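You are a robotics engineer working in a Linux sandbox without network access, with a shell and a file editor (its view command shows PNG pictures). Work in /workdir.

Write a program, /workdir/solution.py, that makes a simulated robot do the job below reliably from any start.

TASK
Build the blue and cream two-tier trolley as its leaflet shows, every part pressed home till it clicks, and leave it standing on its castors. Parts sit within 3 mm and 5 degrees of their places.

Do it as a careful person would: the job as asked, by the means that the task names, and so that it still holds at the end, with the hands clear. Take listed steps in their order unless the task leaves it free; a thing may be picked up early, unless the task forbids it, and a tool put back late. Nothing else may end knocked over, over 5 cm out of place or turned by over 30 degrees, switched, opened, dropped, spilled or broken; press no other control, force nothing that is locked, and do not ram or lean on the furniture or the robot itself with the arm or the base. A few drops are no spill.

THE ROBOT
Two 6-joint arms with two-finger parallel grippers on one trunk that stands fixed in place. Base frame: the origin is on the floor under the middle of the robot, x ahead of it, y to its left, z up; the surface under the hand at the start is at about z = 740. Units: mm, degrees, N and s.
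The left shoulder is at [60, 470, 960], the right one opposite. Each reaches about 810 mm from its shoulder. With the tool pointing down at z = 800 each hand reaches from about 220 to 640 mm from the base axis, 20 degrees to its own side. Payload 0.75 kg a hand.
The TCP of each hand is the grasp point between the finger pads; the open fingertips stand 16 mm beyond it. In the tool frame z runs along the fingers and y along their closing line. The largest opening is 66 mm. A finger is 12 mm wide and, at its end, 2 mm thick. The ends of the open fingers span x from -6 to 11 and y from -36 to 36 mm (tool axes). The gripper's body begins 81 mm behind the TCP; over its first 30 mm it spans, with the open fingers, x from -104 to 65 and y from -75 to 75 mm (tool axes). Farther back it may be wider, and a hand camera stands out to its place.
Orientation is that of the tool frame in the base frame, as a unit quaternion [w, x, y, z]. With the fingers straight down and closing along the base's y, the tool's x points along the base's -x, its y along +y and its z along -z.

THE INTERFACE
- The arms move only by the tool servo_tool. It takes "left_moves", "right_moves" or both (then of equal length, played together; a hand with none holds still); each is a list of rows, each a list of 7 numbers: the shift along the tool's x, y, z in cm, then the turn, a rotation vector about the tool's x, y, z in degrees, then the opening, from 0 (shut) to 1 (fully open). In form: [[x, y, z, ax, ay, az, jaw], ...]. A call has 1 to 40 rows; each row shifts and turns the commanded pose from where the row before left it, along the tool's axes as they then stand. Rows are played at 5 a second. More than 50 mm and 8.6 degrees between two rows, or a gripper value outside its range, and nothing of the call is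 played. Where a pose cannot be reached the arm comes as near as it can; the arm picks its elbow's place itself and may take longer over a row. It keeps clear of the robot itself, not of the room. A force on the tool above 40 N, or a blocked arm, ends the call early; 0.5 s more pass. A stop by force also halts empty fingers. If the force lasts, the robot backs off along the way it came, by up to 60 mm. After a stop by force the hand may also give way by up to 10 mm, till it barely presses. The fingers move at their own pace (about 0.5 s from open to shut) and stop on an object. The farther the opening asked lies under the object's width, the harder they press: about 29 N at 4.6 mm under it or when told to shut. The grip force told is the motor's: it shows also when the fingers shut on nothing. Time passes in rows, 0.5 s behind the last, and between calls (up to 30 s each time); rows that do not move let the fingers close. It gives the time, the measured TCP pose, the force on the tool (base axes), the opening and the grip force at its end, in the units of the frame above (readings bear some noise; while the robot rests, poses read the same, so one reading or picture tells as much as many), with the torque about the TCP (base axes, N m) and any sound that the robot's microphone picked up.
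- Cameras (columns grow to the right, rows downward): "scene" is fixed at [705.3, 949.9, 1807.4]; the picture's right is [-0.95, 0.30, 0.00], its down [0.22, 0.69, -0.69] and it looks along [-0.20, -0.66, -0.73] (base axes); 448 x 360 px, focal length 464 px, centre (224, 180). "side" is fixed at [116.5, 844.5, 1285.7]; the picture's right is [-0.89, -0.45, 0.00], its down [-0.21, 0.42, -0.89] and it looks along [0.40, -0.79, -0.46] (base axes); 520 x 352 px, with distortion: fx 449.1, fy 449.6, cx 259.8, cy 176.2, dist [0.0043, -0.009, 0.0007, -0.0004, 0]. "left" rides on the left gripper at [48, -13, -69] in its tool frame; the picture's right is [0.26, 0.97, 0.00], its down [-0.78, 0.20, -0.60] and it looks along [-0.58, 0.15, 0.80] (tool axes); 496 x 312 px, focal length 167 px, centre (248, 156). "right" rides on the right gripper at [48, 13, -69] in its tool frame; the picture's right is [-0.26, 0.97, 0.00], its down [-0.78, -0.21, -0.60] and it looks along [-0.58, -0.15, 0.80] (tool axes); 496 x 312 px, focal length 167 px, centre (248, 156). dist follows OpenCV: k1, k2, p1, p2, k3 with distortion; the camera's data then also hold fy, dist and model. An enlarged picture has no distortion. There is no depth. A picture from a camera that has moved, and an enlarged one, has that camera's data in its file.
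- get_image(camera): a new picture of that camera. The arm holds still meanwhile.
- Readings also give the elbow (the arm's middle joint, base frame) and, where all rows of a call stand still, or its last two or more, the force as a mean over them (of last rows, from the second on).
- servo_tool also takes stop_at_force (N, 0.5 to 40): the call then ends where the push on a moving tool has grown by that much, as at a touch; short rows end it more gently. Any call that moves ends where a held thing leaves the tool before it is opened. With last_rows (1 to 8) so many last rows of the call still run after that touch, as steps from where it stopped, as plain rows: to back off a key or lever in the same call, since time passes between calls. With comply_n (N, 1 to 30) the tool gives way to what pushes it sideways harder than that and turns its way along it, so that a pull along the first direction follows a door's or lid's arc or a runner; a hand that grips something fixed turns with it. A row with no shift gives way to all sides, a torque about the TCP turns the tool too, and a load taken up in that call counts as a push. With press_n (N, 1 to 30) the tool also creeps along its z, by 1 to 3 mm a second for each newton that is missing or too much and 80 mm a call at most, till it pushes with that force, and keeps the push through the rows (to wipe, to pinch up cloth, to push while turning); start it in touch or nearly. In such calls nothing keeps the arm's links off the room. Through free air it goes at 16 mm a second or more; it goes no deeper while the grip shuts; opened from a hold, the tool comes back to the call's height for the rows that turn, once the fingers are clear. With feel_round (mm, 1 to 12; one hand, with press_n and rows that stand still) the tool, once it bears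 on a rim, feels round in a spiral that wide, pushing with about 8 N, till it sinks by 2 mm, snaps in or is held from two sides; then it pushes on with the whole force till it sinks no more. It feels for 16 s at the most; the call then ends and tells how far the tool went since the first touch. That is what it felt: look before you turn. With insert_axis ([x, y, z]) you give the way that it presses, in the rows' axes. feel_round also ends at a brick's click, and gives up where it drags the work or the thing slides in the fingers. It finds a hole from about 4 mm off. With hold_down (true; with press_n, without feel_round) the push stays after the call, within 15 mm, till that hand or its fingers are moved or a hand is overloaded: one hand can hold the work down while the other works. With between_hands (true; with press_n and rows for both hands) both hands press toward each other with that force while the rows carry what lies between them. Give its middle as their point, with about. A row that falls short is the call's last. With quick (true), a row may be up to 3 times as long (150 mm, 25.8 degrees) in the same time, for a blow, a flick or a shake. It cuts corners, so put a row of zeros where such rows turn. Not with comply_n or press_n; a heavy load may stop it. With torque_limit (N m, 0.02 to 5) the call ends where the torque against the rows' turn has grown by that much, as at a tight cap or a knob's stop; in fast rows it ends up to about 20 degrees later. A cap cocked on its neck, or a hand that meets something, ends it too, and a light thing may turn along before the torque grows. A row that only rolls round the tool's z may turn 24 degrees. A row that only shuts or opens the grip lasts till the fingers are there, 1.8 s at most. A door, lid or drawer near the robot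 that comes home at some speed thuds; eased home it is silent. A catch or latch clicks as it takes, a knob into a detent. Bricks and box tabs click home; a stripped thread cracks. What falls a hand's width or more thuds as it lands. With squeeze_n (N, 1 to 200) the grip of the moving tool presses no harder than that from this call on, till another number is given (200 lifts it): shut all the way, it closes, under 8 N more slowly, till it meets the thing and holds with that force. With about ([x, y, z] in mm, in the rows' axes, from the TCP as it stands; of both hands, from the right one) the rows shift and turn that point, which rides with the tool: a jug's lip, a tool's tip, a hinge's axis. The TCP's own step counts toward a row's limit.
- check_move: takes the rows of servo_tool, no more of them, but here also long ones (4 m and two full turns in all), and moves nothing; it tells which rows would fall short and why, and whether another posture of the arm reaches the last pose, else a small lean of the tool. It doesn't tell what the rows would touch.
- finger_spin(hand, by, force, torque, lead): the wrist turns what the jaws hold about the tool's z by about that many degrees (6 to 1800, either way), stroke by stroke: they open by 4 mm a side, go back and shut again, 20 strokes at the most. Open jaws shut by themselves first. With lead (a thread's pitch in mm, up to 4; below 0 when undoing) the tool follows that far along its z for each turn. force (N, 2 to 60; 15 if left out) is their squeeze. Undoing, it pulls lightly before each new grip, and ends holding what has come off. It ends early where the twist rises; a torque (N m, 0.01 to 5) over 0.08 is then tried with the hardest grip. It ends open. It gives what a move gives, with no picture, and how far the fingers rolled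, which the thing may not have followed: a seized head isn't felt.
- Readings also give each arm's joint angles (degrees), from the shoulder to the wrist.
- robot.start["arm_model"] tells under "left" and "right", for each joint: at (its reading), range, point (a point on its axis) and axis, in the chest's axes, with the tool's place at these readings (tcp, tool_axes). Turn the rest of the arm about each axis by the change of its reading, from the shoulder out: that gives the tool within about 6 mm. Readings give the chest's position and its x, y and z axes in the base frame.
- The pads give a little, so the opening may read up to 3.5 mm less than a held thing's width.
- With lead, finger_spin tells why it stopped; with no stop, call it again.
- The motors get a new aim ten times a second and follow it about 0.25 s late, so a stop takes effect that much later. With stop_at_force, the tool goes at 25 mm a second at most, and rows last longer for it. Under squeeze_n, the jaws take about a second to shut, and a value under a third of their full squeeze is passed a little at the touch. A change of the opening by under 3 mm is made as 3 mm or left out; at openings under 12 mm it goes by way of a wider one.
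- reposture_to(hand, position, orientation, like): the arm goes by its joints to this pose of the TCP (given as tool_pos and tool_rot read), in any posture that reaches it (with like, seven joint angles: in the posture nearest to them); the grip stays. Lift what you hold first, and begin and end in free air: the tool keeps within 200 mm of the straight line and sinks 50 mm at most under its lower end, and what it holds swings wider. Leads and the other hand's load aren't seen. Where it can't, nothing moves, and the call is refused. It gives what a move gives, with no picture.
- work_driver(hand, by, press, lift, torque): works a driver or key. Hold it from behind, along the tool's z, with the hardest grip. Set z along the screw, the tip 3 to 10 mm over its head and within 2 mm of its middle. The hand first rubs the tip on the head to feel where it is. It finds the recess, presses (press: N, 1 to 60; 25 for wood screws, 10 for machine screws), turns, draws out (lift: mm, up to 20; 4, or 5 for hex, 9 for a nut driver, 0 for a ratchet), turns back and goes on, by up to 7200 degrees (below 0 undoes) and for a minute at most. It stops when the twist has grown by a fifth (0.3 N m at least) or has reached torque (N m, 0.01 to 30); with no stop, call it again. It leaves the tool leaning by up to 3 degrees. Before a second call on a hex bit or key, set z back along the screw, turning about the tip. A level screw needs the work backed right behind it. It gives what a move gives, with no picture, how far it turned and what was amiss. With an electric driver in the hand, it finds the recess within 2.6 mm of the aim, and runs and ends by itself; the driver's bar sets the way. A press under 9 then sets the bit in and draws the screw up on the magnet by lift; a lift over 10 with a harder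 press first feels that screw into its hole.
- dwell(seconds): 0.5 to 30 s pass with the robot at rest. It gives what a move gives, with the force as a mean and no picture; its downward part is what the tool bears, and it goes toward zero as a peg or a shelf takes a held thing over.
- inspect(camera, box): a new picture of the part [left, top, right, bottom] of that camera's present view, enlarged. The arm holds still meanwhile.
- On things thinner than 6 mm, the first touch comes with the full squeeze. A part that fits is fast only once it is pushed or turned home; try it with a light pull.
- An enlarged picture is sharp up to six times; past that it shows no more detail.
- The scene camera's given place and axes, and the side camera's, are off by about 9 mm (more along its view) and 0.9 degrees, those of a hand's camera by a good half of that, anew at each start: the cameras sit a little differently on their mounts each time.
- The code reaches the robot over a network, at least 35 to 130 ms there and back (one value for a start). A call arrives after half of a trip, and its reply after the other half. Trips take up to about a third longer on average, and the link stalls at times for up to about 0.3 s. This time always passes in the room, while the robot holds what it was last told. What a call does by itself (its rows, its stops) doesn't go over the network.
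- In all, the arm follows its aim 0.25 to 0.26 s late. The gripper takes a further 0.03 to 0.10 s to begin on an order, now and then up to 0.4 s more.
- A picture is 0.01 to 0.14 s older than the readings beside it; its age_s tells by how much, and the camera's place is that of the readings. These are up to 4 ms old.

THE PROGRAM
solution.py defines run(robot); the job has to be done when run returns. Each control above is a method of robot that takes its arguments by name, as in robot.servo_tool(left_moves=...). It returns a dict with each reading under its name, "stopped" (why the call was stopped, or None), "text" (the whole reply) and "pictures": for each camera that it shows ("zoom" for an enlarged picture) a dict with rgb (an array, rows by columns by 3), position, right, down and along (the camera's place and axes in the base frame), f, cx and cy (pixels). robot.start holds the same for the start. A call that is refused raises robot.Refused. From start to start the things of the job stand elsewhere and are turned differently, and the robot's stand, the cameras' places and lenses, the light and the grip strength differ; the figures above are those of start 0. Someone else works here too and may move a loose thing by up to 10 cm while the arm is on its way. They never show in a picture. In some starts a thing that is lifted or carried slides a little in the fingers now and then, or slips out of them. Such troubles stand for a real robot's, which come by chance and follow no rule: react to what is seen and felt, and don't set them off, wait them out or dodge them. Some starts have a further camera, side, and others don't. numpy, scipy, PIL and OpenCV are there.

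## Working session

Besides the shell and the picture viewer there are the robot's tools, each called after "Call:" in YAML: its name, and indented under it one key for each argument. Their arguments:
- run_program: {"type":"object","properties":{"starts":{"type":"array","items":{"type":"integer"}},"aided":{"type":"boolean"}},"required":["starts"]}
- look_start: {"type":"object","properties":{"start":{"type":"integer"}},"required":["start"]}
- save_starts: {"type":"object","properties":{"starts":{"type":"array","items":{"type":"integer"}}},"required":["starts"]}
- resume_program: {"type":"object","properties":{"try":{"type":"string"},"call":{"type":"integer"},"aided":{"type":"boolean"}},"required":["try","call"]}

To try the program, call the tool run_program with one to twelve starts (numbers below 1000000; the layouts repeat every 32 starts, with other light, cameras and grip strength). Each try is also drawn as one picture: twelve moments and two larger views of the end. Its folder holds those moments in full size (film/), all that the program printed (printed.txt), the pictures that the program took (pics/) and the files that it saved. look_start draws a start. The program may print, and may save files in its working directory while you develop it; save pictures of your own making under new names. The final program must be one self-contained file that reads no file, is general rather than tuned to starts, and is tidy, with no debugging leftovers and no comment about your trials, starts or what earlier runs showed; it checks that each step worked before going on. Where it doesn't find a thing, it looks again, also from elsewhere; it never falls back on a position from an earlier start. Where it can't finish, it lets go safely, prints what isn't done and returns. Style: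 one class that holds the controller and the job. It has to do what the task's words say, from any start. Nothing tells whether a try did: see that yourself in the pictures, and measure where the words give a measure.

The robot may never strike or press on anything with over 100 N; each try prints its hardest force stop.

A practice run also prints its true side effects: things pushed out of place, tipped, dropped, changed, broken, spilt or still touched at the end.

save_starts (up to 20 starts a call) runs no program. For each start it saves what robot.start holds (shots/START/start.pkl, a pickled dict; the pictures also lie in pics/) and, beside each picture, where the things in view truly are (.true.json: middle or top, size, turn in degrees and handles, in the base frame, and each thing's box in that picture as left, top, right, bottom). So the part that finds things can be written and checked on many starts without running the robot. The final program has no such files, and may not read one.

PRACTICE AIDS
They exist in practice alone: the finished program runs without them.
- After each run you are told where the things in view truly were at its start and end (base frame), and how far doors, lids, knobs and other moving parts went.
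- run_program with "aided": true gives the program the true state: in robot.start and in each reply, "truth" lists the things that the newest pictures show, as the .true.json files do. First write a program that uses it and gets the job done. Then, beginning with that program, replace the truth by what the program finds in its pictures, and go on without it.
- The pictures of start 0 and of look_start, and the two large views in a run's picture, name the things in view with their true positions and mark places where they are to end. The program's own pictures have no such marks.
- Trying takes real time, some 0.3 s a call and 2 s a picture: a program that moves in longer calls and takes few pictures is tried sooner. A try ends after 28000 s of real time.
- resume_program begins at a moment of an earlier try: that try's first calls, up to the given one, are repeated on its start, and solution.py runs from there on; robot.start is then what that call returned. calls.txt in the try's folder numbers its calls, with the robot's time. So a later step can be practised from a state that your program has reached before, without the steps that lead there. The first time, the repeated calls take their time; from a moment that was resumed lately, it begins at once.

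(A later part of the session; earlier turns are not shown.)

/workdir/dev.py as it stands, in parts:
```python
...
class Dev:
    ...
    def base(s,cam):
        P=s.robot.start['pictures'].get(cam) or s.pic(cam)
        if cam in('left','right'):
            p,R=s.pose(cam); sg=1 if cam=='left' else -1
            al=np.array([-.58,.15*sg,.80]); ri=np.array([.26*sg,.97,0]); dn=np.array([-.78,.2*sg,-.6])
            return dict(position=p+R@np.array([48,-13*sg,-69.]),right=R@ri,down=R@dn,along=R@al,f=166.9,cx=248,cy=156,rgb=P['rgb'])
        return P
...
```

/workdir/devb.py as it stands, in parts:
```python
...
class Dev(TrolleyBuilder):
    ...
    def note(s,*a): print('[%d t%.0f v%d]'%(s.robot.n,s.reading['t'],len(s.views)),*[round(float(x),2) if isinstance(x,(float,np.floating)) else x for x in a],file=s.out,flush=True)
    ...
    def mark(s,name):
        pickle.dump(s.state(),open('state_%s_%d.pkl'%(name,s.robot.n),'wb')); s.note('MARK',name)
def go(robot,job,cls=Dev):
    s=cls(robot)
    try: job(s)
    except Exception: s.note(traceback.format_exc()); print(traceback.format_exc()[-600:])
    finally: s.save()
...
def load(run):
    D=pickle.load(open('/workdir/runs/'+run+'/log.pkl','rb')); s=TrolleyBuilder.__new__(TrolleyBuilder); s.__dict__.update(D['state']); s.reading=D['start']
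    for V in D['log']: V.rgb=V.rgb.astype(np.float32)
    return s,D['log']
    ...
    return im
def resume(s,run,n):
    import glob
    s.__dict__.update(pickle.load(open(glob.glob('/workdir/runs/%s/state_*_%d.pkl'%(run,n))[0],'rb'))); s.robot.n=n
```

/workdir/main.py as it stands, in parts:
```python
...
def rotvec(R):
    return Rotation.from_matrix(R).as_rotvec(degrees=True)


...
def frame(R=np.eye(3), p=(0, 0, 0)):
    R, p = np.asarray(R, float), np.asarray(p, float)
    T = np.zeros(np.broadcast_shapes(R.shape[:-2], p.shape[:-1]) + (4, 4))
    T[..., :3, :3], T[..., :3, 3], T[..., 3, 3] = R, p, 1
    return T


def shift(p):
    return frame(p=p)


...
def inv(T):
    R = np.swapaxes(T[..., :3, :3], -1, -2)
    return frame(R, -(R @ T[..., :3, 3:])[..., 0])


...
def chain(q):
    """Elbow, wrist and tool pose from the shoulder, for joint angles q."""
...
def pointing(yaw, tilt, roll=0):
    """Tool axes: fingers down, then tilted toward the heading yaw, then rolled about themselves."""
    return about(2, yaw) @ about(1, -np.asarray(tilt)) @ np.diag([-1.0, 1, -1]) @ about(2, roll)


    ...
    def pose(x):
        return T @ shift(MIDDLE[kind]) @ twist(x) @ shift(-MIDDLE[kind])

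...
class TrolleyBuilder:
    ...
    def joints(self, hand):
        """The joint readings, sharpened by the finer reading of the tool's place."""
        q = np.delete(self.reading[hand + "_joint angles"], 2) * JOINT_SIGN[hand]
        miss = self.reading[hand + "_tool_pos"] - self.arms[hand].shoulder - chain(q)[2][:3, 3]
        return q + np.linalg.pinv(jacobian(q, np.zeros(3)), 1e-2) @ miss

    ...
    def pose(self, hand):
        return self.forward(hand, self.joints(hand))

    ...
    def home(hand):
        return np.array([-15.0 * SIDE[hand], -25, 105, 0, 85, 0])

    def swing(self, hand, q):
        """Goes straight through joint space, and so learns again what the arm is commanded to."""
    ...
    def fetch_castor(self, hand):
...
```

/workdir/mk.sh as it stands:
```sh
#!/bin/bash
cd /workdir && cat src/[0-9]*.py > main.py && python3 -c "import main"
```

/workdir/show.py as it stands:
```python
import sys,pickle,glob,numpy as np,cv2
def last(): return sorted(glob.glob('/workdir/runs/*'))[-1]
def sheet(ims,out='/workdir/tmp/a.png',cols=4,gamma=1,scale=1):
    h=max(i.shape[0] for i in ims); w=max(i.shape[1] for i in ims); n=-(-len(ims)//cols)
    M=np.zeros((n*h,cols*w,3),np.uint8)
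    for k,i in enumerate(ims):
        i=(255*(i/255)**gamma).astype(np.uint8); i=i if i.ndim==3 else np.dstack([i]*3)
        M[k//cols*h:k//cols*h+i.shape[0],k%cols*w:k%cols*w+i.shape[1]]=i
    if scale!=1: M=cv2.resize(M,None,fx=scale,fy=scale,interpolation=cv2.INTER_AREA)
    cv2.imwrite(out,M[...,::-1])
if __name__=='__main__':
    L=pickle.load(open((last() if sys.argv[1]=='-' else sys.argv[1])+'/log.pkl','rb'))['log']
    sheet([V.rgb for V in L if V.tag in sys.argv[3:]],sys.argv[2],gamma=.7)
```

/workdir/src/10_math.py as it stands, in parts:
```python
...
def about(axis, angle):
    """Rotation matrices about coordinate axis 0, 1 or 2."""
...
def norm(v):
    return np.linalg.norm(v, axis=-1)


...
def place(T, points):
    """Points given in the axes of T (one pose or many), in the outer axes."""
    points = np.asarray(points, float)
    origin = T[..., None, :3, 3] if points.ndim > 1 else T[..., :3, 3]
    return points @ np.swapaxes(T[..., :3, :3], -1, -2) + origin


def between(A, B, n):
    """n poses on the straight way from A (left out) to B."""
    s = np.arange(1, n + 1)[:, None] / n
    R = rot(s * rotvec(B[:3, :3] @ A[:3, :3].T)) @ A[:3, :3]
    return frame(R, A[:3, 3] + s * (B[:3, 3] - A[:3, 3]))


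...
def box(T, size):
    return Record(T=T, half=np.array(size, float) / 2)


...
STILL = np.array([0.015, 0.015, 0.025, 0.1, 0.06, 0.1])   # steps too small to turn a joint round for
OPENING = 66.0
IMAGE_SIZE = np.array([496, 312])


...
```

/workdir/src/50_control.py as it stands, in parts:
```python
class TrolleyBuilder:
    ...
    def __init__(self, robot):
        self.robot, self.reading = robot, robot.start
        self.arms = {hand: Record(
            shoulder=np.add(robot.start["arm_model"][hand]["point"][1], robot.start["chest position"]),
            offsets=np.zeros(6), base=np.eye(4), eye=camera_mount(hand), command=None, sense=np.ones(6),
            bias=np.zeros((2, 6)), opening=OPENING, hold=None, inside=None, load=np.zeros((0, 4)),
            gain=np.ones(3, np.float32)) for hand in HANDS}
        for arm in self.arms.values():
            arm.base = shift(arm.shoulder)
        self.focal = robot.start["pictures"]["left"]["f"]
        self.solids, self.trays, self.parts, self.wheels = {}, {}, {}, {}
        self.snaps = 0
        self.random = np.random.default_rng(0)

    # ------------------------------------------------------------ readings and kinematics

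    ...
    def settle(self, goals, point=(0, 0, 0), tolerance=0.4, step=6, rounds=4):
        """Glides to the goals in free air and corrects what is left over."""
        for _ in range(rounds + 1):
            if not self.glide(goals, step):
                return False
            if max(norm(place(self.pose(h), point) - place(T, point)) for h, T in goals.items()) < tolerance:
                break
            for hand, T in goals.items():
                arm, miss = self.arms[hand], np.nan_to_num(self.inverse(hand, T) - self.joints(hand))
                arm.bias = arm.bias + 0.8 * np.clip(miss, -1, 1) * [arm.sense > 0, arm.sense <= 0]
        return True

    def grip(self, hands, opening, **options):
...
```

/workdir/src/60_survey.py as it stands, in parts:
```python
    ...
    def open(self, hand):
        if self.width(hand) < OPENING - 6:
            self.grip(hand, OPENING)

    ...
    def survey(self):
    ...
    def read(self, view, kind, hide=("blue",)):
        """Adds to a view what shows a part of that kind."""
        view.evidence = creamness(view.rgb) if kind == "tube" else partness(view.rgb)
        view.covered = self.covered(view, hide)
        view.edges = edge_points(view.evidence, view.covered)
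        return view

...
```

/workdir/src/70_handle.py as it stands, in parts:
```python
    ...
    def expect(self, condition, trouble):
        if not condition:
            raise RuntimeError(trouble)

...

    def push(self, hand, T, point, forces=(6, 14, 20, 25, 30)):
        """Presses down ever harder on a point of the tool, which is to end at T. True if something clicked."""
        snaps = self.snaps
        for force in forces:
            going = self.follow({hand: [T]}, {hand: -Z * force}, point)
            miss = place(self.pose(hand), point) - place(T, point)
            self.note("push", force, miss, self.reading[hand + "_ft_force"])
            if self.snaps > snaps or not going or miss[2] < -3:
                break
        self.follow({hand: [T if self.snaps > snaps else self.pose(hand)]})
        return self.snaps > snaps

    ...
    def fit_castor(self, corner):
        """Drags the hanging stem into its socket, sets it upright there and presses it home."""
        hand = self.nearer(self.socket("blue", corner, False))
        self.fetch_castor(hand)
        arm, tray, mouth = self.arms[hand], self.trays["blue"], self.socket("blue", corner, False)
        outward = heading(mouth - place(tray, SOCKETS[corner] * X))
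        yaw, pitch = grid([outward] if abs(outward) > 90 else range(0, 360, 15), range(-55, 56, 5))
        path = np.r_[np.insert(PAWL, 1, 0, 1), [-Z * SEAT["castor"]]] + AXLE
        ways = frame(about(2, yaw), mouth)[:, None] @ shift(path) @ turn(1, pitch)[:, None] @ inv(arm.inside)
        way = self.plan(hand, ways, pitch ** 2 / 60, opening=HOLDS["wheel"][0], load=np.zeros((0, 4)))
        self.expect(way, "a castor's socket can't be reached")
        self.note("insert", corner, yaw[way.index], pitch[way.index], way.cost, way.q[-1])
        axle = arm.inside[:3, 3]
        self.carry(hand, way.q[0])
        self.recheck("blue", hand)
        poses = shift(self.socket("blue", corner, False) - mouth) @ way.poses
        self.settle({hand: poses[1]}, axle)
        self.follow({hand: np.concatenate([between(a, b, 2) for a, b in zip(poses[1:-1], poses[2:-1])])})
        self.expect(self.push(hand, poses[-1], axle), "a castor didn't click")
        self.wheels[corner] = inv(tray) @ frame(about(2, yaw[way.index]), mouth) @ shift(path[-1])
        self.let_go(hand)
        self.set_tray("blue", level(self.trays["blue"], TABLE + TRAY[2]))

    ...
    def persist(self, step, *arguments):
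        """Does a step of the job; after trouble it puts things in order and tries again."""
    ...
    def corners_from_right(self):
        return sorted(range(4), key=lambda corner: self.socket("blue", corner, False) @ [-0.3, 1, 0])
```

```bash
cd /workdir; sed -n '/MARK survey/,$p' runs/024_start0/notes.txt | cut -c1-200 | head -50; echo; sed -n '/MARK survey/,$p' runs/024_start1/notes.txt | grep -v "tray\|examine\|last look" | cut -c1-200 | head -64; echo; sed -n '/MARK survey/,$p' runs/024_start2/notes.txt | cut -c1-200 | head -12
```

```text
[113 t130 v35] MARK survey
[123 t142 v38] examine castor 914.49 0.78 [390.33 152.84 755.11] [0.6  0.61 0.52] [-0.69  0.72 -0.04]
[127 t147 v39] last look 0.88 22.94 [-50.98  40.17  92.43  22.94  55.7   64.83]
[130 t153 v39] took wheel [22.5]
[131 t156 v39] lay [297. 140. 740.] 240.0 -17.08 [ -54.8    31.72  105.88   -2.4    45.71 -118.55]
[148 t179 v42] examine castor 988.99 0.83 [295.05 136.05 754.81] [-0.46 -0.72  0.53] [ 0.84 -0.55 -0.03]
[153 t187 v43] last look 0.61 27.64 [ 72.52  55.83  62.77 -16.66  35.29  27.18]
[157 t194 v43] took wheel [22.5]
[158 t196 v43] insert 2 210.0 25.0 14.67 [34.57 49.26 66.01 -5.54 42.2   7.92]
[162 t200 v44] recheck blue (48, np.float64(3.6506006135043805)) 0.91
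[169 t214 v44] push 6 [-1.89 -0.55  1.  ] [-5.0, -3.0, 5.3]
[170 t215 v44] push 14 [-2.06 -0.94  0.65] [0.0, 0.1, 11.7]
[171 t216 v44] push 20 [-2.49 -1.43 -0.08] [4.7, 2.0, 18.2]
[172 t218 v44] push 25 [-3.33 -1.89 -0.11] [-2.2, -3.4, 23.8]
[173 t219 v44] push 30 [-3.76 -2.26 -0.12] [-4.7, -4.4, 28.0]
[174 t220 v44] TROUBLE a castor didn't click
[175 t223 v44] lay [ 307. -200.  740.] 220.0 -64.81 [ 49.19  25.06 119.49  -3.3   37.85  11.13]
[186 t241 v45] tray blue 138 [508.99  10.63 774.17] [ 0. -0. -1.] 89.54
[189 t244 v46] tray blue 108 [509.24  11.59 774.07] [ 0.  0. -1.] 89.51
[200 t256 v49] examine castor 1016.61 0.77 [ 316.8  -193.89  754.77] [-0.65 -0.57  0.51] [ 0.68 -0.73  0.04]
[204 t260 v50] last look 0.82 5.94 [ 48.54  27.3  115.41  -3.3   39.68   7.67]
[208 t268 v50] took wheel [22.5]
[209 t270 v50] insert 2 210.0 20.0 14.31 [34.56 51.72 59.73 -4.85 51.    7.34]
[213 t274 v51] recheck blue (55, np.float64(3.616324830915943)) 1.38
[220 t287 v51] push 6 [-1.06 -0.51 -0.27] [3.4, 2.3, 3.3]
[221 t289 v51] push 14 [-2.24 -1.13 -1.23] [8.0, 4.5, 10.5]
[222 t290 v51] push 20 [-2.04 -1.03 -1.33] [-4.4, -4.2, 18.8]
[223 t291 v51] push 25 [-2.4  -1.35 -1.35] [-6.4, -6.0, 23.0]
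[224 t293 v51] push 30 [-3.49 -2.1  -1.5 ] [6.3, 3.4, 20.9]
[225 t294 v51] TROUBLE a castor didn't click
[226 t297 v51] lay [ 307. -200.  740.] 220.0 -64.87 [ 49.2   24.91 119.58  -3.3   37.91  11.13]
[237 t314 v52] tray blue 136 [507.74  10.34 773.97] [ 0. -0. -1.] 89.12
[240 t317 v53] tray blue 107 [507.66  10.77 774.41] [ 0. -0. -1.] 88.99
[251 t329 v56] examine castor 992.18 0.78 [ 323.81 -185.47  754.6 ] [-0.66 -0.55  0.51] [ 0.65 -0.76  0.03]
[255 t334 v57] last look 0.82 6.16 [ 48.65  28.62 112.76  -3.3   41.02   9.8 ]
[259 t341 v57] took wheel [22.6]
[260 t343 v57] insert 2 210.0 20.0 13.87 [34.6  51.29 60.84 -4.89 50.31  7.41]
[264 t347 v58] recheck blue (55, np.float64(3.6698918681572863)) 0.6
[270 t360 v58] push 6 [-0.86 -0.22  0.36] [0.6, 0.8, 8.1]
[271 t361 v58] push 14 [-2.22 -0.87 -0.28] [3.3, 1.1, 12.5]
[272 t362 v58] push 20 [-2.38 -1.4  -0.54] [7.8, 4.4, 19.0]
[273 t364 v58] push 25 [-2.55 -1.77 -0.58] [-0.5, -0.5, 24.3]
[274 t365 v58] push 30 [-2.67 -2.26 -0.59] [-2.5, -1.9, 28.2]
[275 t366 v58] TROUBLE a castor didn't click
[276 t369 v58] lay [ 307. -200.  740.] 220.0 -64.29 [ 49.2   25.11 119.59  -3.3   37.7   11.13]
[287 t386 v59] tray blue 137 [507.4   10.25 774.11] [ 0. -0. -1.] 88.96
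[290 t389 v60] tray blue 107 [506.97  11.13 774.26] [-0.  0. -1.] 88.9
[301 t401 v63] examine castor 1021.04 0.78 [ 313.84 -193.11  754.7 ] [-0.66 -0.55  0.51] [ 0.64 -0.77  0.02]
[305 t406 v64] last look 0.83 5.92 [ 48.99  27.15 115.75  -3.3   39.5   10.88]
[309 t413 v64] took wheel [22.5]

[116 t135 v35] MARK survey
[133 t160 v39] took wheel [22.4]
[134 t162 v39] insert 2 30.0 -30.0 23.85 [36.53 55.94 54.53 -3.03 41.63 14.79]
[138 t166 v40] recheck blue (48, np.float64(2.6854847277487295)) 0.35
[145 t180 v40] push 6 [-0.31  0.4   2.24] [-6.1, -3.8, 5.9]
[146 t181 v40] push 14 [-0.98 -0.08  2.11] [3.1, 2.3, 10.3]
[147 t181 v40] TEXT ['heard: snap']
[147 t182 v40] push 20 [-1.06 -0.34  1.46] [-4.6, -1.9, 17.3]
[169 t212 v44] took wheel [22.6]
[170 t215 v44] insert 3 -179.46 0.0 3.69 [45.91 46.11 68.31  3.22 67.24 49.88]
[174 t218 v45] recheck blue (71, np.float64(6.318434320715852)) 1.38
[181 t232 v45] push 6 [-0.64  0.    0.16] [-0.7, 0.0, 9.3]
[182 t234 v45] push 14 [-0.43  0.15 -0.05] [-6.3, -4.2, 11.3]
[183 t234 v45] TEXT ['heard: snap']
[183 t235 v45] push 20 [ 0.41 -0.25 -0.18] [3.6, 5.9, 13.7]
[204 t262 v49] took wheel [22.4]
[205 t265 v49] insert 0 165.0 10.0 7.97 [-28.34  48.72  63.68   2.14  56.87 -12.49]
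[208 t268 v50] recheck blue (30, np.float64(1.322640067197387)) 2.03
[215 t281 v50] push 6 [-5.65  1.8  -5.35] [-5.9, 3.0, 5.4]
[216 t282 v50] TROUBLE a castor didn't click
[217 t285 v50] lay [447. 390. 740.] 180.0 -66.79 [-12.42  28.39 112.52  -0.46  38.13 -10.28]
[247 t325 v56] took wheel [22.7]
[248 t328 v56] insert 0 150.0 15.0 6.49 [-26.97  46.66  68.71  -1.69  48.68   5.78]
[251 t330 v57] recheck blue (49, np.float64(3.3376396524026717)) 0.48
[258 t345 v57] push 6 [-1.09 -0.27  1.85] [6.4, -3.0, 3.0]
[259 t346 v57] push 14 [-1.61  0.14  0.37] [2.5, -1.6, 16.6]
[260 t347 v57] push 20 [-2.15  0.55 -0.12] [3.4, -2.0, 21.4]
[261 t349 v57] push 25 [-3.7   1.25 -0.1 ] [8.7, -6.6, 16.6]
[262 t350 v57] push 30 [-4.12  1.77 -1.08] [-1.0, 1.1, 30.3]
[263 t352 v57] TROUBLE a castor didn't click
[264 t354 v57] lay [447. 290. 740.] 160.0 -69.31 [-25.53  32.08 105.13  -0.52  41.79  -3.35]
[294 t395 v63] took wheel [22.6]
[295 t397 v63] insert 0 150.0 10.0 5.88 [-27.08  48.54  63.62  -1.17  56.86   5.31]
[299 t401 v64] recheck blue (57, np.float64(4.685739894890929)) 0.58
[306 t415 v64] push 6 [-0.88 -0.13 -0.24] [-2.5, 1.2, 3.9]
[307 t416 v64] push 14 [-2.05  0.68 -1.  ] [1.7, -1.8, 8.4]
[308 t418 v64] push 20 [-2.88  1.28 -1.68] [1.7, -0.4, 13.0]
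[309 t419 v64] push 25 [-2.85  1.02 -1.78] [3.9, -2.1, 15.7]
[310 t420 v64] push 30 [-3.47  1.34 -1.87] [-1.0, -1.1, 18.2]
[311 t422 v64] TROUBLE a castor didn't click
[312 t424 v64] lay [447. 390. 740.] 160.0 -67.72 [-11.82  28.16 112.43  -0.46  38.46  10.31]
[342 t464 v70] took wheel [22.6]
[343 t466 v70] insert 0 150.0 10.0 5.45 [-27.16  48.23  64.63  -1.16  56.16   5.24]
[346 t469 v71] recheck blue (57, np.float64(4.688438058262321)) 0.53
[353 t483 v71] push 6 [ 0.9   0.61 -0.18] [-4.5, 2.4, 0.0]
[354 t485 v71] push 14 [-5.08  3.19 -5.39] [-3.4, 2.9, 9.1]
[355 t486 v71] TROUBLE a castor didn't click
[356 t488 v71] lay [447. 390. 740.] 160.0 -67.13 [-11.84  28.55 112.22  -0.46  38.27  10.29]
[386 t529 v77] took wheel [22.6]
[387 t531 v77] insert 0 150.0 15.0 8.05 [-27.24  49.13  62.93  -1.54  51.97   5.36]
[391 t535 v78] recheck blue (47, np.float64(2.6815865515389348)) 0.58
[398 t549 v78] push 6 [-1.97  0.7  -3.66] [4.7, -3.8, 0.2]
[399 t550 v78] TROUBLE a castor didn't click
[400 t552 v78] lay [447. 390. 740.] 160.0 -67.55 [-11.87  28.28 111.89  -0.45  38.88  10.26]
[414 t574 v80] Traceback (most recent call last):
  File "/workdir/devb.py", line 33, in go
    try: job(s)
         ~~~^^^
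  File "solution.py", line 6, in job
    s.persist(s.fit_castor,c)
    ~~~~~~~~~^^^^^^^^^^^^^^^^
  File "/workdir/main.py", line 1395, in persist
    raise RuntimeError("it went wrong too often")
RuntimeError: it went wrong too often

[115 t131 v35] MARK survey
[124 t142 v38] examine castor 880.43 0.7 [299.34 149.88 755.02] [-0.62 -0.58  0.53] [ 0.69 -0.73 -0.  ]
[129 t149 v39] last look 0.88 38.74 [  75.4    60.66   54.2   -27.04   39.81 -133.71]
[133 t157 v39] took wheel [0.0]
[133 t157 v39] TROUBLE the fingers missed the wheel
[137 t162 v40] tray blue 142 [495.33  13.31 773.93] [ 0. -0. -1.] 90.0
[140 t166 v41] tray blue 118 [495.69  12.94 774.21] [-0. -0. -1.] 90.03
[149 t176 v44] examine castor 917.37 0.7 [299.4  149.84 755.21] [-0.62 -0.58  0.53] [ 0.68 -0.73 -0.01]
[154 t183 v45] last look 0.87 38.78 [  75.49   60.78   53.91  -27.33   40.21 -132.95]
[158 t191 v45] took wheel [0.0]
[158 t191 v45] TROUBLE the fingers missed the wheel
[162 t196 v46] tray blue 144 [495.41  13.06 773.89] [ 0. -0. -1.] 89.93
```

```bash
cd /workdir && sed -n 127,136p runs/024_start2/calls.txt | cut -c1-260; python3 - <<'EOF'
import sys; sys.path.insert(0,'/workdir')
from devb import *
from show import sheet
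s,L=load('024_start2')
print([(V.tag,V.n) for V in L[35:41]])
for h,a in s.arms.items(): print(h,a.offsets,a.base[:3,3],a.shoulder)
sheet([V.rgb for V in L[35:39]],cols=2,gamma=.7)
EOF
ls runs/024_start2/film
```

```text
127 148.2 s reposture_to
128 149.2 s dwell
129 149.3 s inspect
130 150.5 s servo_tool
131 153.1 s servo_tool
132 155.7 s servo_tool
133 156.8 s servo_tool
134 159.3 s reposture_to
135 161.4 s reposture_to
136 162.4 s dwell
[('examine', 118), ('examine', 121), ('examine', 124), ('take', 129), ('locate_tray', 137), ('locate_tray', 140)]
left [-0.81  0.16  0.28  2.72  0.89  0.91] [ 59.68 471.03 960.72] [ 60.2 470.1 959.9]
right [-1.39 -0.04 -0.27  4.27  1.75 -1.84] [  60.71 -470.88  959.51] [  60.2 -469.9  959.9]
00_0s.png
01_19s.png
02_43s.png
03_60s.png
04_81s.png
05_98s.png
06_125s.png
07_153s.png
08_180s.png
09_212s.png
10_264s.png
11_302s.png
```

View /workdir/runs/024_start2/film/07_153s.png

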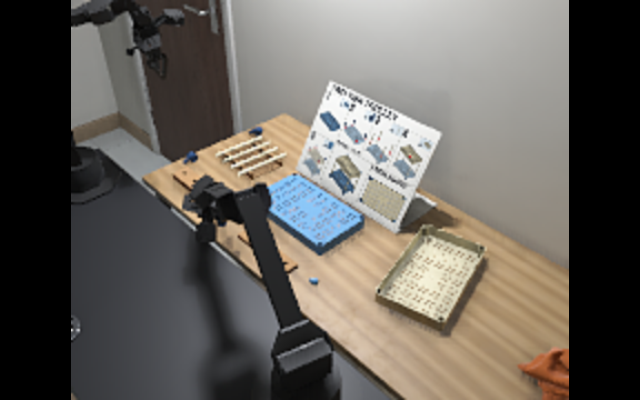

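```bash
cd /workdir && cat > solution.py <<'EOF'
import sys; sys.path.insert(0,'/workdir')
from devb import *
class D(Dev):
    def follow(s,paths,*a,**k):
        r=super().follow(paths,*a,**k)
        for h,p in paths.items(): s.note('follow',h,len(p),(s.pose(h)-p[-1])[:3,3],'q',s.joints(h),'cmd',s.arms[h].command,s.reading[h+'_ft_force'])
        return r
def job(s):
    resume(s,'024_start2',115)
    s.fetch_castor('right')
def run(robot): go(robot,job,D)
EOF
```

```text
(no output)
```

Call:
resume_program:
  try: "024_start2"
  call: 115

```text
start 2: the program ran to its end; ended at 155 s after 18 calls; force stops 0; side effects: none; picture: runs/025_start2/film.png
truly, at the start (base frame, mm): blue trolley tray middle [500.0, 10.0, 757.0], turned -90.0 degrees; blue castor middle [659.0, 472.0, 749.0], turned 128.0 degrees; blue castor middle [419.0, 214.0, 749.0], turned 41.0 degrees; blue castor middle [318.0, 160.0, 749.0], turned 44.0 degrees; blue castor middle [392.0, 473.0, 749.0], turned 176.0 degrees; cream tube middle [564.0, 411.0, 762.0], turned -95.0 degrees; cream tube middle [561.0, 366.0, 762.0], turned -95.0 degrees; cream tube middle [557.0, 321.0, 762.0], turned -95.0 degrees; cream tube middle [554.0, 276.0, 762.0], turned -95.0 degrees; cream trolley tray middle [564.0, -389.0, 757.0], turned 14.0 degrees; blue end cap middle [375.0, 56.0, 749.0], turned -160.0 degrees; blue end cap middle [378.0, 169.0, 749.0], turned 113.0 degrees; blue end cap middle [364.0, 107.0, 749.0], turned -67.0 degrees; blue end cap middle [333.0, -199.0, 749.0], turned 106.0 degrees; cap strip middle [320.0, -30.0, 747.0], turned -90.0 degrees; second blue castor wheel middle [398.0, 195.0, 756.0], turned to -1.9 degrees (shut 0.0, open 360.0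)
truly, at the end (base frame, mm): blue trolley tray middle [500.0, 10.0, 757.0], turned -90.0 degrees; blue castor middle [659.0, 472.0, 749.0], turned 128.0 degrees; blue castor middle [419.0, 214.0, 749.0], turned 41.0 degrees; blue castor middle [318.0, 160.0, 749.0], turned 44.0 degrees; blue castor middle [392.0, 473.0, 749.0], turned 176.0 degrees; cream tube middle [564.0, 411.0, 762.0], turned -95.0 degrees; cream tube middle [561.0, 366.0, 762.0], turned -95.0 degrees; cream tube middle [557.0, 321.0, 762.0], turned -95.0 degrees; cream tube middle [554.0, 276.0, 762.0], turned -95.0 degrees; cream trolley tray middle [564.0, -389.0, 757.0], turned 14.0 degrees; blue end cap middle [375.0, 56.0, 749.0], turned -160.0 degrees; blue end cap middle [378.0, 169.0, 749.0], turned 113.0 degrees; blue end cap middle [364.0, 107.0, 749.0], turned -67.0 degrees; blue end cap middle [333.0, -199.0, 749.0], turned 106.0 degrees; third blue castor wheel middle [297.0, 140.0, 756.0], turned to -1.9 degrees (shut 0.0, open 360.0); third blue castor swivel middle [302.0, 145.0, 755.0], turned to 0.3 degrees (shut 0.0, open 360.0)
truly, parts that move: second blue castor wheel turns from 0 (shut) to 360 (open) degrees: -1.9 at the start, -1.9 to -1.9 on the way, -1.9 at the end; third blue castor wheel turns from 0 (shut) to 360 (open) degrees: -1.9 at the start, -1.9 to -1.9 on the way, -1.9 at the end; second blue castor swivel turns from 0 (shut) to 360 (open) degrees: 0.3 at the start, 0.3 to 0.3 on the way, 0.3 at the end; third blue castor swivel turns from 0 (shut) to 360 (open) degrees: 0.3 at the start, 0.3 to 0.3 on the way, 0.3 at the end; fourth blue castor wheel turns from 0 (shut) to 360 (open) degrees: -2.8 at the start, -2.8 to -2.8 on the way, -2.8 at the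 end; fourth blue castor swivel turns from 0 (shut) to 360 (open) degrees: 0.3 at the start, 0.3 to 0.3 on the way, 0.3 at the end
^^^^^^
  File "/workdir/main.py", line 1346, in fetch_castor
    return self.take(name, way)
           ~~~~~~~~~^^^^^^^^^^^
  File "/workdir/main.py", line 1258, in take
    self.close_in([way], way.hold)
    ~~~~~~~~~~~~~^^^^^^^^^^^^^^^^^
  File "/workdir/main.py", line 1232, in close_in
    self.expect(all(self.holds(way.hand) for way in ways), f"the fingers missed the {hold}")
    ~~~~~~~~~~~^^^^^^^^^^^^^^^^^^^^^^^^^^^^^^^^^^^^^^^^^^^^^^^^^^^^^^^^^^^^^^^^^^^^^^^^^^^^^
  File "/workdir/main.py", line 1220, in expect
    raise RuntimeError(trouble)
RuntimeError: the fingers missed the wheel
```

```bash
cd /workdir && head -12 $(ls -d runs/* | tail -1)/notes.txt | cut -c1-250
```

```text
[124 t140 v3] examine castor 877.68 0.69 [299.39 149.92 755.1 ] [-0.61 -0.58  0.54] [ 0.69 -0.73 -0.  ]
[129 t147 v4] last look 0.88 38.59 [  75.4    60.67   54.16  -27.04   39.85 -133.71]
[130 t149 v4] follow right 10 [-19.46 -15.29  43.45] q [  76.92   51.44   63.81  -28.     39.92 -132.1 ] cmd [  75.16   60.     53.23  -27.12   39.7  -133.93] [-2.7, -10.4, 2.4]
[131 t151 v4] follow right 9 [-13.24 -18.41  42.8 ] q [  76.17   51.22   64.33  -27.58   39.41 -132.9 ] cmd [  74.36   60.8    52.43  -26.35   39.64 -134.73] [-2.3, -10.9, 3.1]
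[132 t154 v4] follow right 9 [-10.35 -24.54  41.04] q [  75.73   50.7    65.5   -27.39   39.39 -133.  ] cmd [  73.74   61.6    51.63  -25.91   40.   -135.37] [-2.7, -9.4, 2.1]
[133 t155 v4] took wheel [0.0]
[133 t155 v4] Traceback (most recent call last):
  File "/workdir/devb.py", line 33, in go
    try: job(s)
         ~~~^^^
  File "solution.py", line 10, in job
    s.fetch_castor('right')
```

```bash
cd /workdir && cat > solution.py <<'EOF'
import sys; sys.path.insert(0,'/workdir')
from devb import *
def job(s):
    resume(s,'024_start2',115)
    r=s.robot._r
    s.note(s.joints('right'),s.reading['right_elbow'],s.reading['right_tool_pos'])
    s.note(r.check_move(right_moves=[[0,0,1,0,0,0,1]]*6)['text'])
    s.note({k:v for k,v in r.check_move(right_moves=[[0,0,1,0,0,0,1]]*2).items() if k!='text'})
    s.swing('right',np.array([75.4,50,64,-27,40,-133.7]))
    s.note(s.joints('right'))
    for q in ([75.4,60.67,54.16,-27,39.85,-133.7],[75.4,60.67,54.16,-27,39.85,0],[70,60.67,54.16,-27,39.85,-133.7],[60,64,54.16,-27,39.85,-133.7]):
        try: s.swing('right',np.array(q)-[0,3,0,0,0,0]); s.note(q,s.joints('right'),s.reading['text'][-200:])
        except Exception as e: pass
def run(robot): go(robot,job)
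EOF
```

```text
(no output)
```

Call:
resume_program:
  try: "024_start2"
  call: 129

```text
start 2: the program ran to its end; ended at 156 s after 7 calls; force stops 0; side effects: none; picture: runs/026_start2/film.png
truly, at the start (base frame, mm): blue trolley tray middle [500.0, 10.0, 757.0], turned -90.0 degrees; blue castor middle [659.0, 472.0, 749.0], turned 128.0 degrees; blue castor middle [419.0, 214.0, 749.0], turned 41.0 degrees; blue castor middle [318.0, 160.0, 749.0], turned 44.0 degrees; blue castor middle [392.0, 473.0, 749.0], turned 176.0 degrees; cream tube middle [564.0, 411.0, 762.0], turned -95.0 degrees; cream tube middle [561.0, 366.0, 762.0], turned -95.0 degrees; cream tube middle [557.0, 321.0, 762.0], turned -95.0 degrees; cream tube middle [554.0, 276.0, 762.0], turned -95.0 degrees; cream trolley tray middle [564.0, -389.0, 757.0], turned 14.0 degrees; blue end cap middle [375.0, 56.0, 749.0], turned -160.0 degrees; blue end cap middle [378.0, 169.0, 749.0], turned 113.0 degrees; blue end cap middle [364.0, 107.0, 749.0], turned -67.0 degrees; blue end cap middle [333.0, -199.0, 749.0], turned 106.0 degrees; cap strip middle [320.0, -30.0, 747.0], turned -90.0 degrees; second blue castor wheel middle [398.0, 195.0, 756.0], turned to -1.9 degrees (shut 0.0, open 360.0)
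truly, at the end (base frame, mm): blue trolley tray middle [559.0, -10.0, 757.0], turned -92.0 degrees; blue castor middle [659.0, 472.0, 749.0], turned 128.0 degrees; blue castor middle [419.0, 214.0, 749.0], turned 41.0 degrees; blue castor middle [325.0, 155.0, 749.0], turned 72.0 degrees; blue castor middle [392.0, 473.0, 749.0], turned 176.0 degrees; cream tube middle [564.0, 411.0, 762.0], turned -95.0 degrees; cream tube middle [561.0, 366.0, 762.0], turned -95.0 degrees; cream tube middle [557.0, 321.0, 762.0], turned -95.0 degrees; cream tube middle [554.0, 276.0, 762.0], turned -95.0 degrees; cream trolley tray middle [564.0, -389.0, 757.0], turned 14.0 degrees; blue end cap middle [375.0, 56.0, 749.0], turned -160.0 degrees; blue end cap middle [378.0, 169.0, 749.0], turned 113.0 degrees; blue end cap middle [364.0, 107.0, 749.0], turned -67.0 degrees; blue end cap middle [333.0, -199.0, 749.0], turned 106.0 degrees; cap strip middle [320.0, -30.0, 747.0], turned -90.0 degrees; third blue castor wheel middle [316.0, 128.0, 756.0], turned to -1.0 degrees (shut 0.0, open 360.0)
truly, parts that move: second blue castor wheel turns from 0 (shut) to 360 (open) degrees: -1.9 at the start, -1.9 to -1.9 on the way, -1.9 at the end; fourth blue castor wheel turns from 0 (shut) to 360 (open) degrees: -2.8 at the start, -2.8 to -2.8 on the way, -2.8 at the end; third blue castor wheel turns from 0 (shut) to 360 (open) degrees: -1.9 at the start, -1.9 to -1 on the way, -1 at the end; third blue castor swivel turns from 0 (shut) to 360 (open) degrees: 0.3 at the start, 0.3 to 0.3 on the way, 0.3 at the end; fourth blue castor swivel turns from 0 (shut) to 360 (open) degrees: 0.3 at the start, 0.3 to 0.3 on the way, 0.3 at the end
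```

```bash
cd /workdir && head -40 $(ls -d runs/* | tail -1)/notes.txt | cut -c1-400
```

```text
[115 t149 v0] [  77.16   50.21   65.32  -28.09   39.7  -131.6 ] [119.8, -207.9, 1106.1] [258.7, 130.5, 809.0]
[115 t149 v0] right hand would fall short: row 1, 2, 3, 4, 5, 6 (row 1: the arm would meet the robot's body; short by 5.0 mm and 0.0 degrees; no clear posture reaches the last pose from here; it does with the tool turned by [8.0, 9.0, 8.0] degrees about the base axes)
[115 t149 v0] {'stopped': None, 'right hand would fall short': "row 1, 2 (row 1: the arm would meet the robot's body; short by 5.0 mm and 0.0 degrees; no clear posture reaches the last pose from here; it does with the tool turned by [17.0, 18.0, 17.0] degrees about the base axes)", 'pictures': {}}
[116 t150 v0] [  75.22   50.18   64.    -27.     39.9  -134.  ]
[117 t150 v0] REFUSED reposture_to it found no way there; nothing moved [  75.53   57.      0.     53.21  -27.18   39.61 -133.53]
[118 t153 v0] [75.4, 60.67, 54.16, -27, 39.85, 0] [ 75.23  57.57  54.21 -26.79  39.81  -0.4 ] .1
right_joint angles: [75.2, 57.6, 0.0, 54.2, -26.8, 39.8, -0.4]
right_elbow: [133.0, -194.0, 1069.9]
chest position: [0.2, 0.1, 959.9]
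chest axes: [[1.0, 0.0, 0.0], [0.0, 1.0, 0.0], [0.0, 0.0, 1.0]]
[119 t155 v0] [70, 60.67, 54.16, -27, 39.85, -133.7] [  70.05   57.6    54.12  -27.19   39.51 -133.6 ] 
right_joint angles: [70.0, 57.6, 0.0, 54.1, -27.2, 39.5, -133.6]
right_elbow: [157.9, -202.1, 1070.2]
chest position: [0.2, 0.1, 959.9]
chest axes: [[1.0, 0.0, 0.0], [0.0, 1.0, 0.0], [0.0, 0.0, 1.0]]
[120 t156 v0] [60, 64, 54.16, -27, 39.85, -133.7] [  59.79   60.73   54.57  -27.2    39.68 -133.8 ] joint angles: [59.8, 60.8, 0.0, 54.5, -27.2, 39.6, -133.8]
right_elbow: [206.0, -219.0, 1053.8]
chest position: [0.1, 0.1, 959.9]
chest axes: [[1.0, 0.0, 0.0001], [0.0, 1.0, 0.0], [-0.0001, 0.0, 1.0]]
[120 t156 v0] real 2 s cpu 0 s
```

```bash
cd /workdir && cat > solution.py <<'EOF'
import sys,re; sys.path.insert(0,'/workdir')
from devb import *
def job(s):
    resume(s,'024_start2',115)
    r=s.robot._r; h='right'; arm=s.arms[h]
    s.swing(h,s.home(h))
    T0=shift(arm.shoulder)@chain(arm.command)[2]
    def probe(R,p,d,n=36):
        way=[T0,frame(R,[p[0],p[1],1000]),frame(R,p)]+[frame(R,np.array(p)+np.array(d)*k) for k in range(1,n)]
        way=np.array(way); m=inv(way[:-1])@way[1:]
        t=r.check_move(right_moves=np.c_[m[:,:3,3]/10,rotvec(m[:,:3,:3]),np.full(len(m),.5)].tolist())['text']
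        g=re.search(r'\(row (\d+): ([^;]*); short by ([\d.]+)',t)
        if not g: return t[:60]
        k=int(g.group(1)); T=way[k]
        return k,g.group(2)[-18:],float(g.group(3)),T[:3,3]
    for name,R in (('bulge back',pointing(180,0)),('camera back',pointing(0,0)),('side',pointing(90,0))):
        s.note(name,R[:,0])
        for y in (0,-150,-400):
            for z in (700,740,780,820):
                s.note('  ',y,z,probe(R,[360,y,z],[-6,0,0]))
    for x in (150,200,240):
        s.note('down',x,probe(pointing(0,0),[x,-100,930],[0,0,-6]))
    for tilt in (45,70,90):
        s.note('tilt',tilt,probe(pointing(0,tilt),[420,-60,930],[0,0,-6]),probe(pointing(0,tilt,180),[420,-60,930],[0,0,-6]))
def run(robot): go(robot,job)
EOF
```

```text
(no output)
```

Call:
resume_program:
  try: "024_start2"
  call: 115

```text
start 2: the program ran to its end; ended at 135 s after 46 calls; force stops 0; side effects: none; picture: runs/027_start2/film.png
truly, at the start (base frame, mm): blue trolley tray middle [500.0, 10.0, 757.0], turned -90.0 degrees; blue castor middle [659.0, 472.0, 749.0], turned 128.0 degrees; blue castor middle [419.0, 214.0, 749.0], turned 41.0 degrees; blue castor middle [318.0, 160.0, 749.0], turned 44.0 degrees; blue castor middle [392.0, 473.0, 749.0], turned 176.0 degrees; cream tube middle [564.0, 411.0, 762.0], turned -95.0 degrees; cream tube middle [561.0, 366.0, 762.0], turned -95.0 degrees; cream tube middle [557.0, 321.0, 762.0], turned -95.0 degrees; cream tube middle [554.0, 276.0, 762.0], turned -95.0 degrees; cream trolley tray middle [564.0, -389.0, 757.0], turned 14.0 degrees; blue end cap middle [375.0, 56.0, 749.0], turned -160.0 degrees; blue end cap middle [378.0, 169.0, 749.0], turned 113.0 degrees; blue end cap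 middle [364.0, 107.0, 749.0], turned -67.0 degrees; blue end cap middle [333.0, -199.0, 749.0], turned 106.0 degrees; cap strip middle [320.0, -30.0, 747.0], turned -90.0 degrees; second blue castor wheel middle [398.0, 195.0, 756.0], turned to -1.9 degrees (shut 0.0, open 360.0)
truly, at the end (base frame, mm): blue trolley tray middle [500.0, 10.0, 757.0], turned -90.0 degrees; blue castor middle [659.0, 472.0, 749.0], turned 128.0 degrees; blue castor middle [419.0, 214.0, 749.0], turned 41.0 degrees; blue castor middle [318.0, 160.0, 749.0], turned 44.0 degrees; blue castor middle [392.0, 473.0, 749.0], turned 176.0 degrees; cream tube middle [564.0, 411.0, 762.0], turned -95.0 degrees; cream tube middle [561.0, 366.0, 762.0], turned -95.0 degrees; cream tube middle [557.0, 321.0, 762.0], turned -95.0 degrees; cream tube middle [554.0, 276.0, 762.0], turned -95.0 degrees; cream trolley tray middle [564.0, -389.0, 757.0], turned 14.0 degrees; blue end cap middle [375.0, 56.0, 749.0], turned -160.0 degrees; blue end cap middle [378.0, 169.0, 749.0], turned 113.0 degrees; blue end cap middle [364.0, 107.0, 749.0], turned -67.0 degrees; blue end cap middle [333.0, -199.0, 749.0], turned 106.0 degrees; castor block middle [345.0, 320.0, 751.0], turned -90.0 degrees; fourth blue castor wheel middle [420.0, 471.0, 756.0], turned to -2.8 degrees (shut 0.0, open 360.0)
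truly, parts that move: second blue castor wheel turns from 0 (shut) to 360 (open) degrees: -1.9 at the start, -1.9 to -1.9 on the way, -1.9 at the end; fourth blue castor wheel turns from 0 (shut) to 360 (open) degrees: -2.8 at the start, -2.8 to -2.8 on the way, -2.8 at the end
```

```bash
cd /workdir && head -60 $(ls -d runs/* | tail -1)/notes.txt | cut -c14-250
```

```text
 bulge back [ 1. -0.  0.]
    0 700 (14, "t the robot's body", 5.0, array([288.,   0., 700.]))
    0 740 (16, "t the robot's body", 5.0, array([276.,   0., 740.]))
    0 780 (29, "t the robot's body", 7.0, array([198.,   0., 780.]))
    0 820 (31, "t the robot's body", 6.0, array([186.,   0., 820.]))
    -150 700 (14, "t the robot's body", 5.0, array([ 288., -150.,  700.]))
    -150 740 (16, "t the robot's body", 5.0, array([ 276., -150.,  740.]))
    -150 780 (29, "t the robot's body", 7.0, array([ 198., -150.,  780.]))
    -150 820 (31, "t the robot's body", 6.0, array([ 186., -150.,  820.]))
    -400 700 (14, "t the robot's body", 5.0, array([ 288., -400.,  700.]))
    -400 740 (16, "t the robot's body", 5.0, array([ 276., -400.,  740.]))
    -400 780 (19, "t the robot's body", 7.0, array([ 258., -400.,  780.]))
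    -400 820 (24, "t the robot's body", 3.0, array([ 228., -400.,  820.]))
 camera back [-1.  0.  0.]
    0 700 (23, "t the robot's body", 8.0, array([234.,   0., 700.]))
    0 740 (23, "t the robot's body", 8.0, array([234.,   0., 740.]))
    0 780 (29, "t the robot's body", 9.0, array([198.,   0., 780.]))
    0 820 (31, "t the robot's body", 7.0, array([186.,   0., 820.]))
    -150 700 (22, "t the robot's body", 4.0, array([ 240., -150.,  700.]))
    -150 740 (22, "t the robot's body", 4.0, array([ 240., -150.,  740.]))
    -150 780 (29, "t the robot's body", 8.0, array([ 198., -150.,  780.]))
    -150 820 (31, "t the robot's body", 7.0, array([ 186., -150.,  820.]))
    -400 700 (22, "t the robot's body", 3.0, array([ 240., -400.,  700.]))
    -400 740 (22, "t the robot's body", 3.0, array([ 240., -400.,  740.]))
    -400 780 (28, "t the robot's body", 5.0, array([ 204., -400.,  780.]))
    -400 820 (30, "t the robot's body", 3.0, array([ 192., -400.,  820.]))
 side [-0. -1.  0.]
    0 700 (21, "t the robot's body", 8.0, array([246.,   0., 700.]))
    0 740 (21, "t the robot's body", 8.0, array([246.,   0., 740.]))
    0 780 (23, "t the robot's body", 3.0, array([234.,   0., 780.]))
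    0 820 (25, "t the robot's body", 4.0, array([222.,   0., 820.]))
    -150 700 (21, "t the robot's body", 8.0, array([ 246., -150.,  700.]))
    -150 740 (21, "t the robot's body", 8.0, array([ 246., -150.,  740.]))
    -150 780 (23, "t the robot's body", 3.0, array([ 234., -150.,  780.]))
    -150 820 (25, "t the robot's body", 4.0, array([ 222., -150.,  820.]))
    -400 700 (21, "t the robot's body", 8.0, array([ 246., -400.,  700.]))
    -400 740 (21, "t the robot's body", 8.0, array([ 246., -400.,  740.]))
    -400 780 (23, "t the robot's body", 4.0, array([ 234., -400.,  780.]))
    -400 820 (25, "t the robot's body", 4.0, array([ 222., -400.,  820.]))
 down 150 (16, "t the robot's body", 7.0, array([ 150., -100.,  846.]))
 down 200 (25, "t the robot's body", 4.0, array([ 200., -100.,  792.]))
 down 240 (32, "t the robot's body", 5.0, array([ 240., -100.,  750.]))
 tilt 45 every row is in reach every row is in reach
 tilt 70 every row is in reach every row is in reach
 tilt 90 (33, "t the robot's body", 5.0, array([420., -60., 744.])) (33, "t the robot's body", 5.0, array([420., -60., 744.]))
 real 9 s cpu 0 s
```

```bash
cd /workdir && python3 - <<'EOF'
p='src/50_control.py'; t=open(p).read()
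t=t.replace('''        for arm in self.arms.values():
            arm.base = shift(arm.shoulder)
        self.focal = robot.start["pictures"]["left"]["f"]
        self.solids, self.trays, self.parts, self.wheels = {}, {}, {}, {}
''','''        self.focal = robot.start["pictures"]["left"]["f"]
        self.solids, self.trays, self.parts, self.wheels = {"platform": box(np.eye(4), PLATFORM)}, {}, {}, {}
        for hand, arm in self.arms.items():
            arm.base = shift(arm.shoulder)
            self.solids[hand] = box(shift(arm.shoulder - 100 * Z), [200, 200, 260])
''')
t=t.replace('''            if max(norm(place(self.pose(h), point) - place(T, point)) for h, T in goals.items()) < tolerance:
                break
''','''            left = max(norm(place(self.pose(h), point) - place(T, point)) for h, T in goals.items())
            if left < tolerance or left > 15:
                break
''').replace('''[arm.sense > 0, arm.sense <= 0]
        return True
''','''[arm.sense > 0, arm.sense <= 0]
        return left < 3
''')
open(p,'w').write(t)
p='src/10_math.py'; t=open(p).read()
t=t.replace('''OPENING = 66.0
''','''OPENING = 66.0
PLATFORM = (410, 2000, 1690)  # what the arms stand on, as a box round the origin
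''')
open(p,'w').write(t)
p='src/70_handle.py'; t=open(p).read()
t=t.replace('''    def push(self, hand, T, point, forces=(6, 14, 20, 25, 30)):''','''    def push(self, hand, T, point, way=-Z, forces=(6, 14, 20, 25, 30)):''').replace("{hand: -Z * force}","{hand: way * force}")
t=t.replace('''        self.settle({hand: poses[1]}, axle)
        self.follow({hand: np.concatenate([between(a, b, 2) for a, b in zip(poses[1:-1], poses[2:-1])])})
        self.expect(self.push(hand, poses[-1], axle), "a castor didn't click")
''','''        self.settle({hand: poses[1]}, axle, 0.6)
        self.follow({hand: poses[2:4]})
        self.settle({hand: poses[4]}, axle, 0.5, step=2)
        self.follow({hand: np.concatenate([between(a, b, 2) for a, b in zip(poses[4:-1], poses[5:-1])])})
        self.expect(self.push(hand, poses[-1], axle, about(2, yaw[way.index]) @ [-0.2, 0, -1]), "a castor didn't click")
''')
open(p,'w').write(t)
p='devb.py'; t=open(p).read()
t=t.replace('''def resume(s,run,n):
    import glob
    s.__dict__.update(pickle.load(open(glob.glob('/workdir/runs/%s/state_*_%d.pkl'%(run,n))[0],'rb'))); s.robot.n=n
''','''def resume(s,run,n):
    import glob
    keep=dict(s.solids)
    s.__dict__.update(pickle.load(open(glob.glob('/workdir/runs/%s/state_*_%d.pkl'%(run,n))[0],'rb'))); s.robot.n=n
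    for k,v in keep.items(): s.solids.setdefault(k,v)
class Loud(Dev):
    def follow(s,paths,*a,**k):
        r=super().follow(paths,*a,**k)
        for h,p in paths.items():
            d=inv(p[-1])@s.pose(h); s.note('  follow',h,len(p),(s.pose(h)-p[-1])[:3,3],rotvec(d[:3,:3]),s.reading[h+'_ft_force'])
        return r
''')
open(p,'w').write(t)
EOF
./mk.sh && cat > solution.py <<'EOF'
import sys; sys.path.insert(0,'/workdir')
from devb import *
def job(s):
    s.survey(); s.mark('survey')
    for c in s.corners_from_right():
        s.persist(s.fit_castor,c)
        s.mark('castor')
def run(robot): go(robot,job,Loud)
EOF
```

```text
(no output)
```

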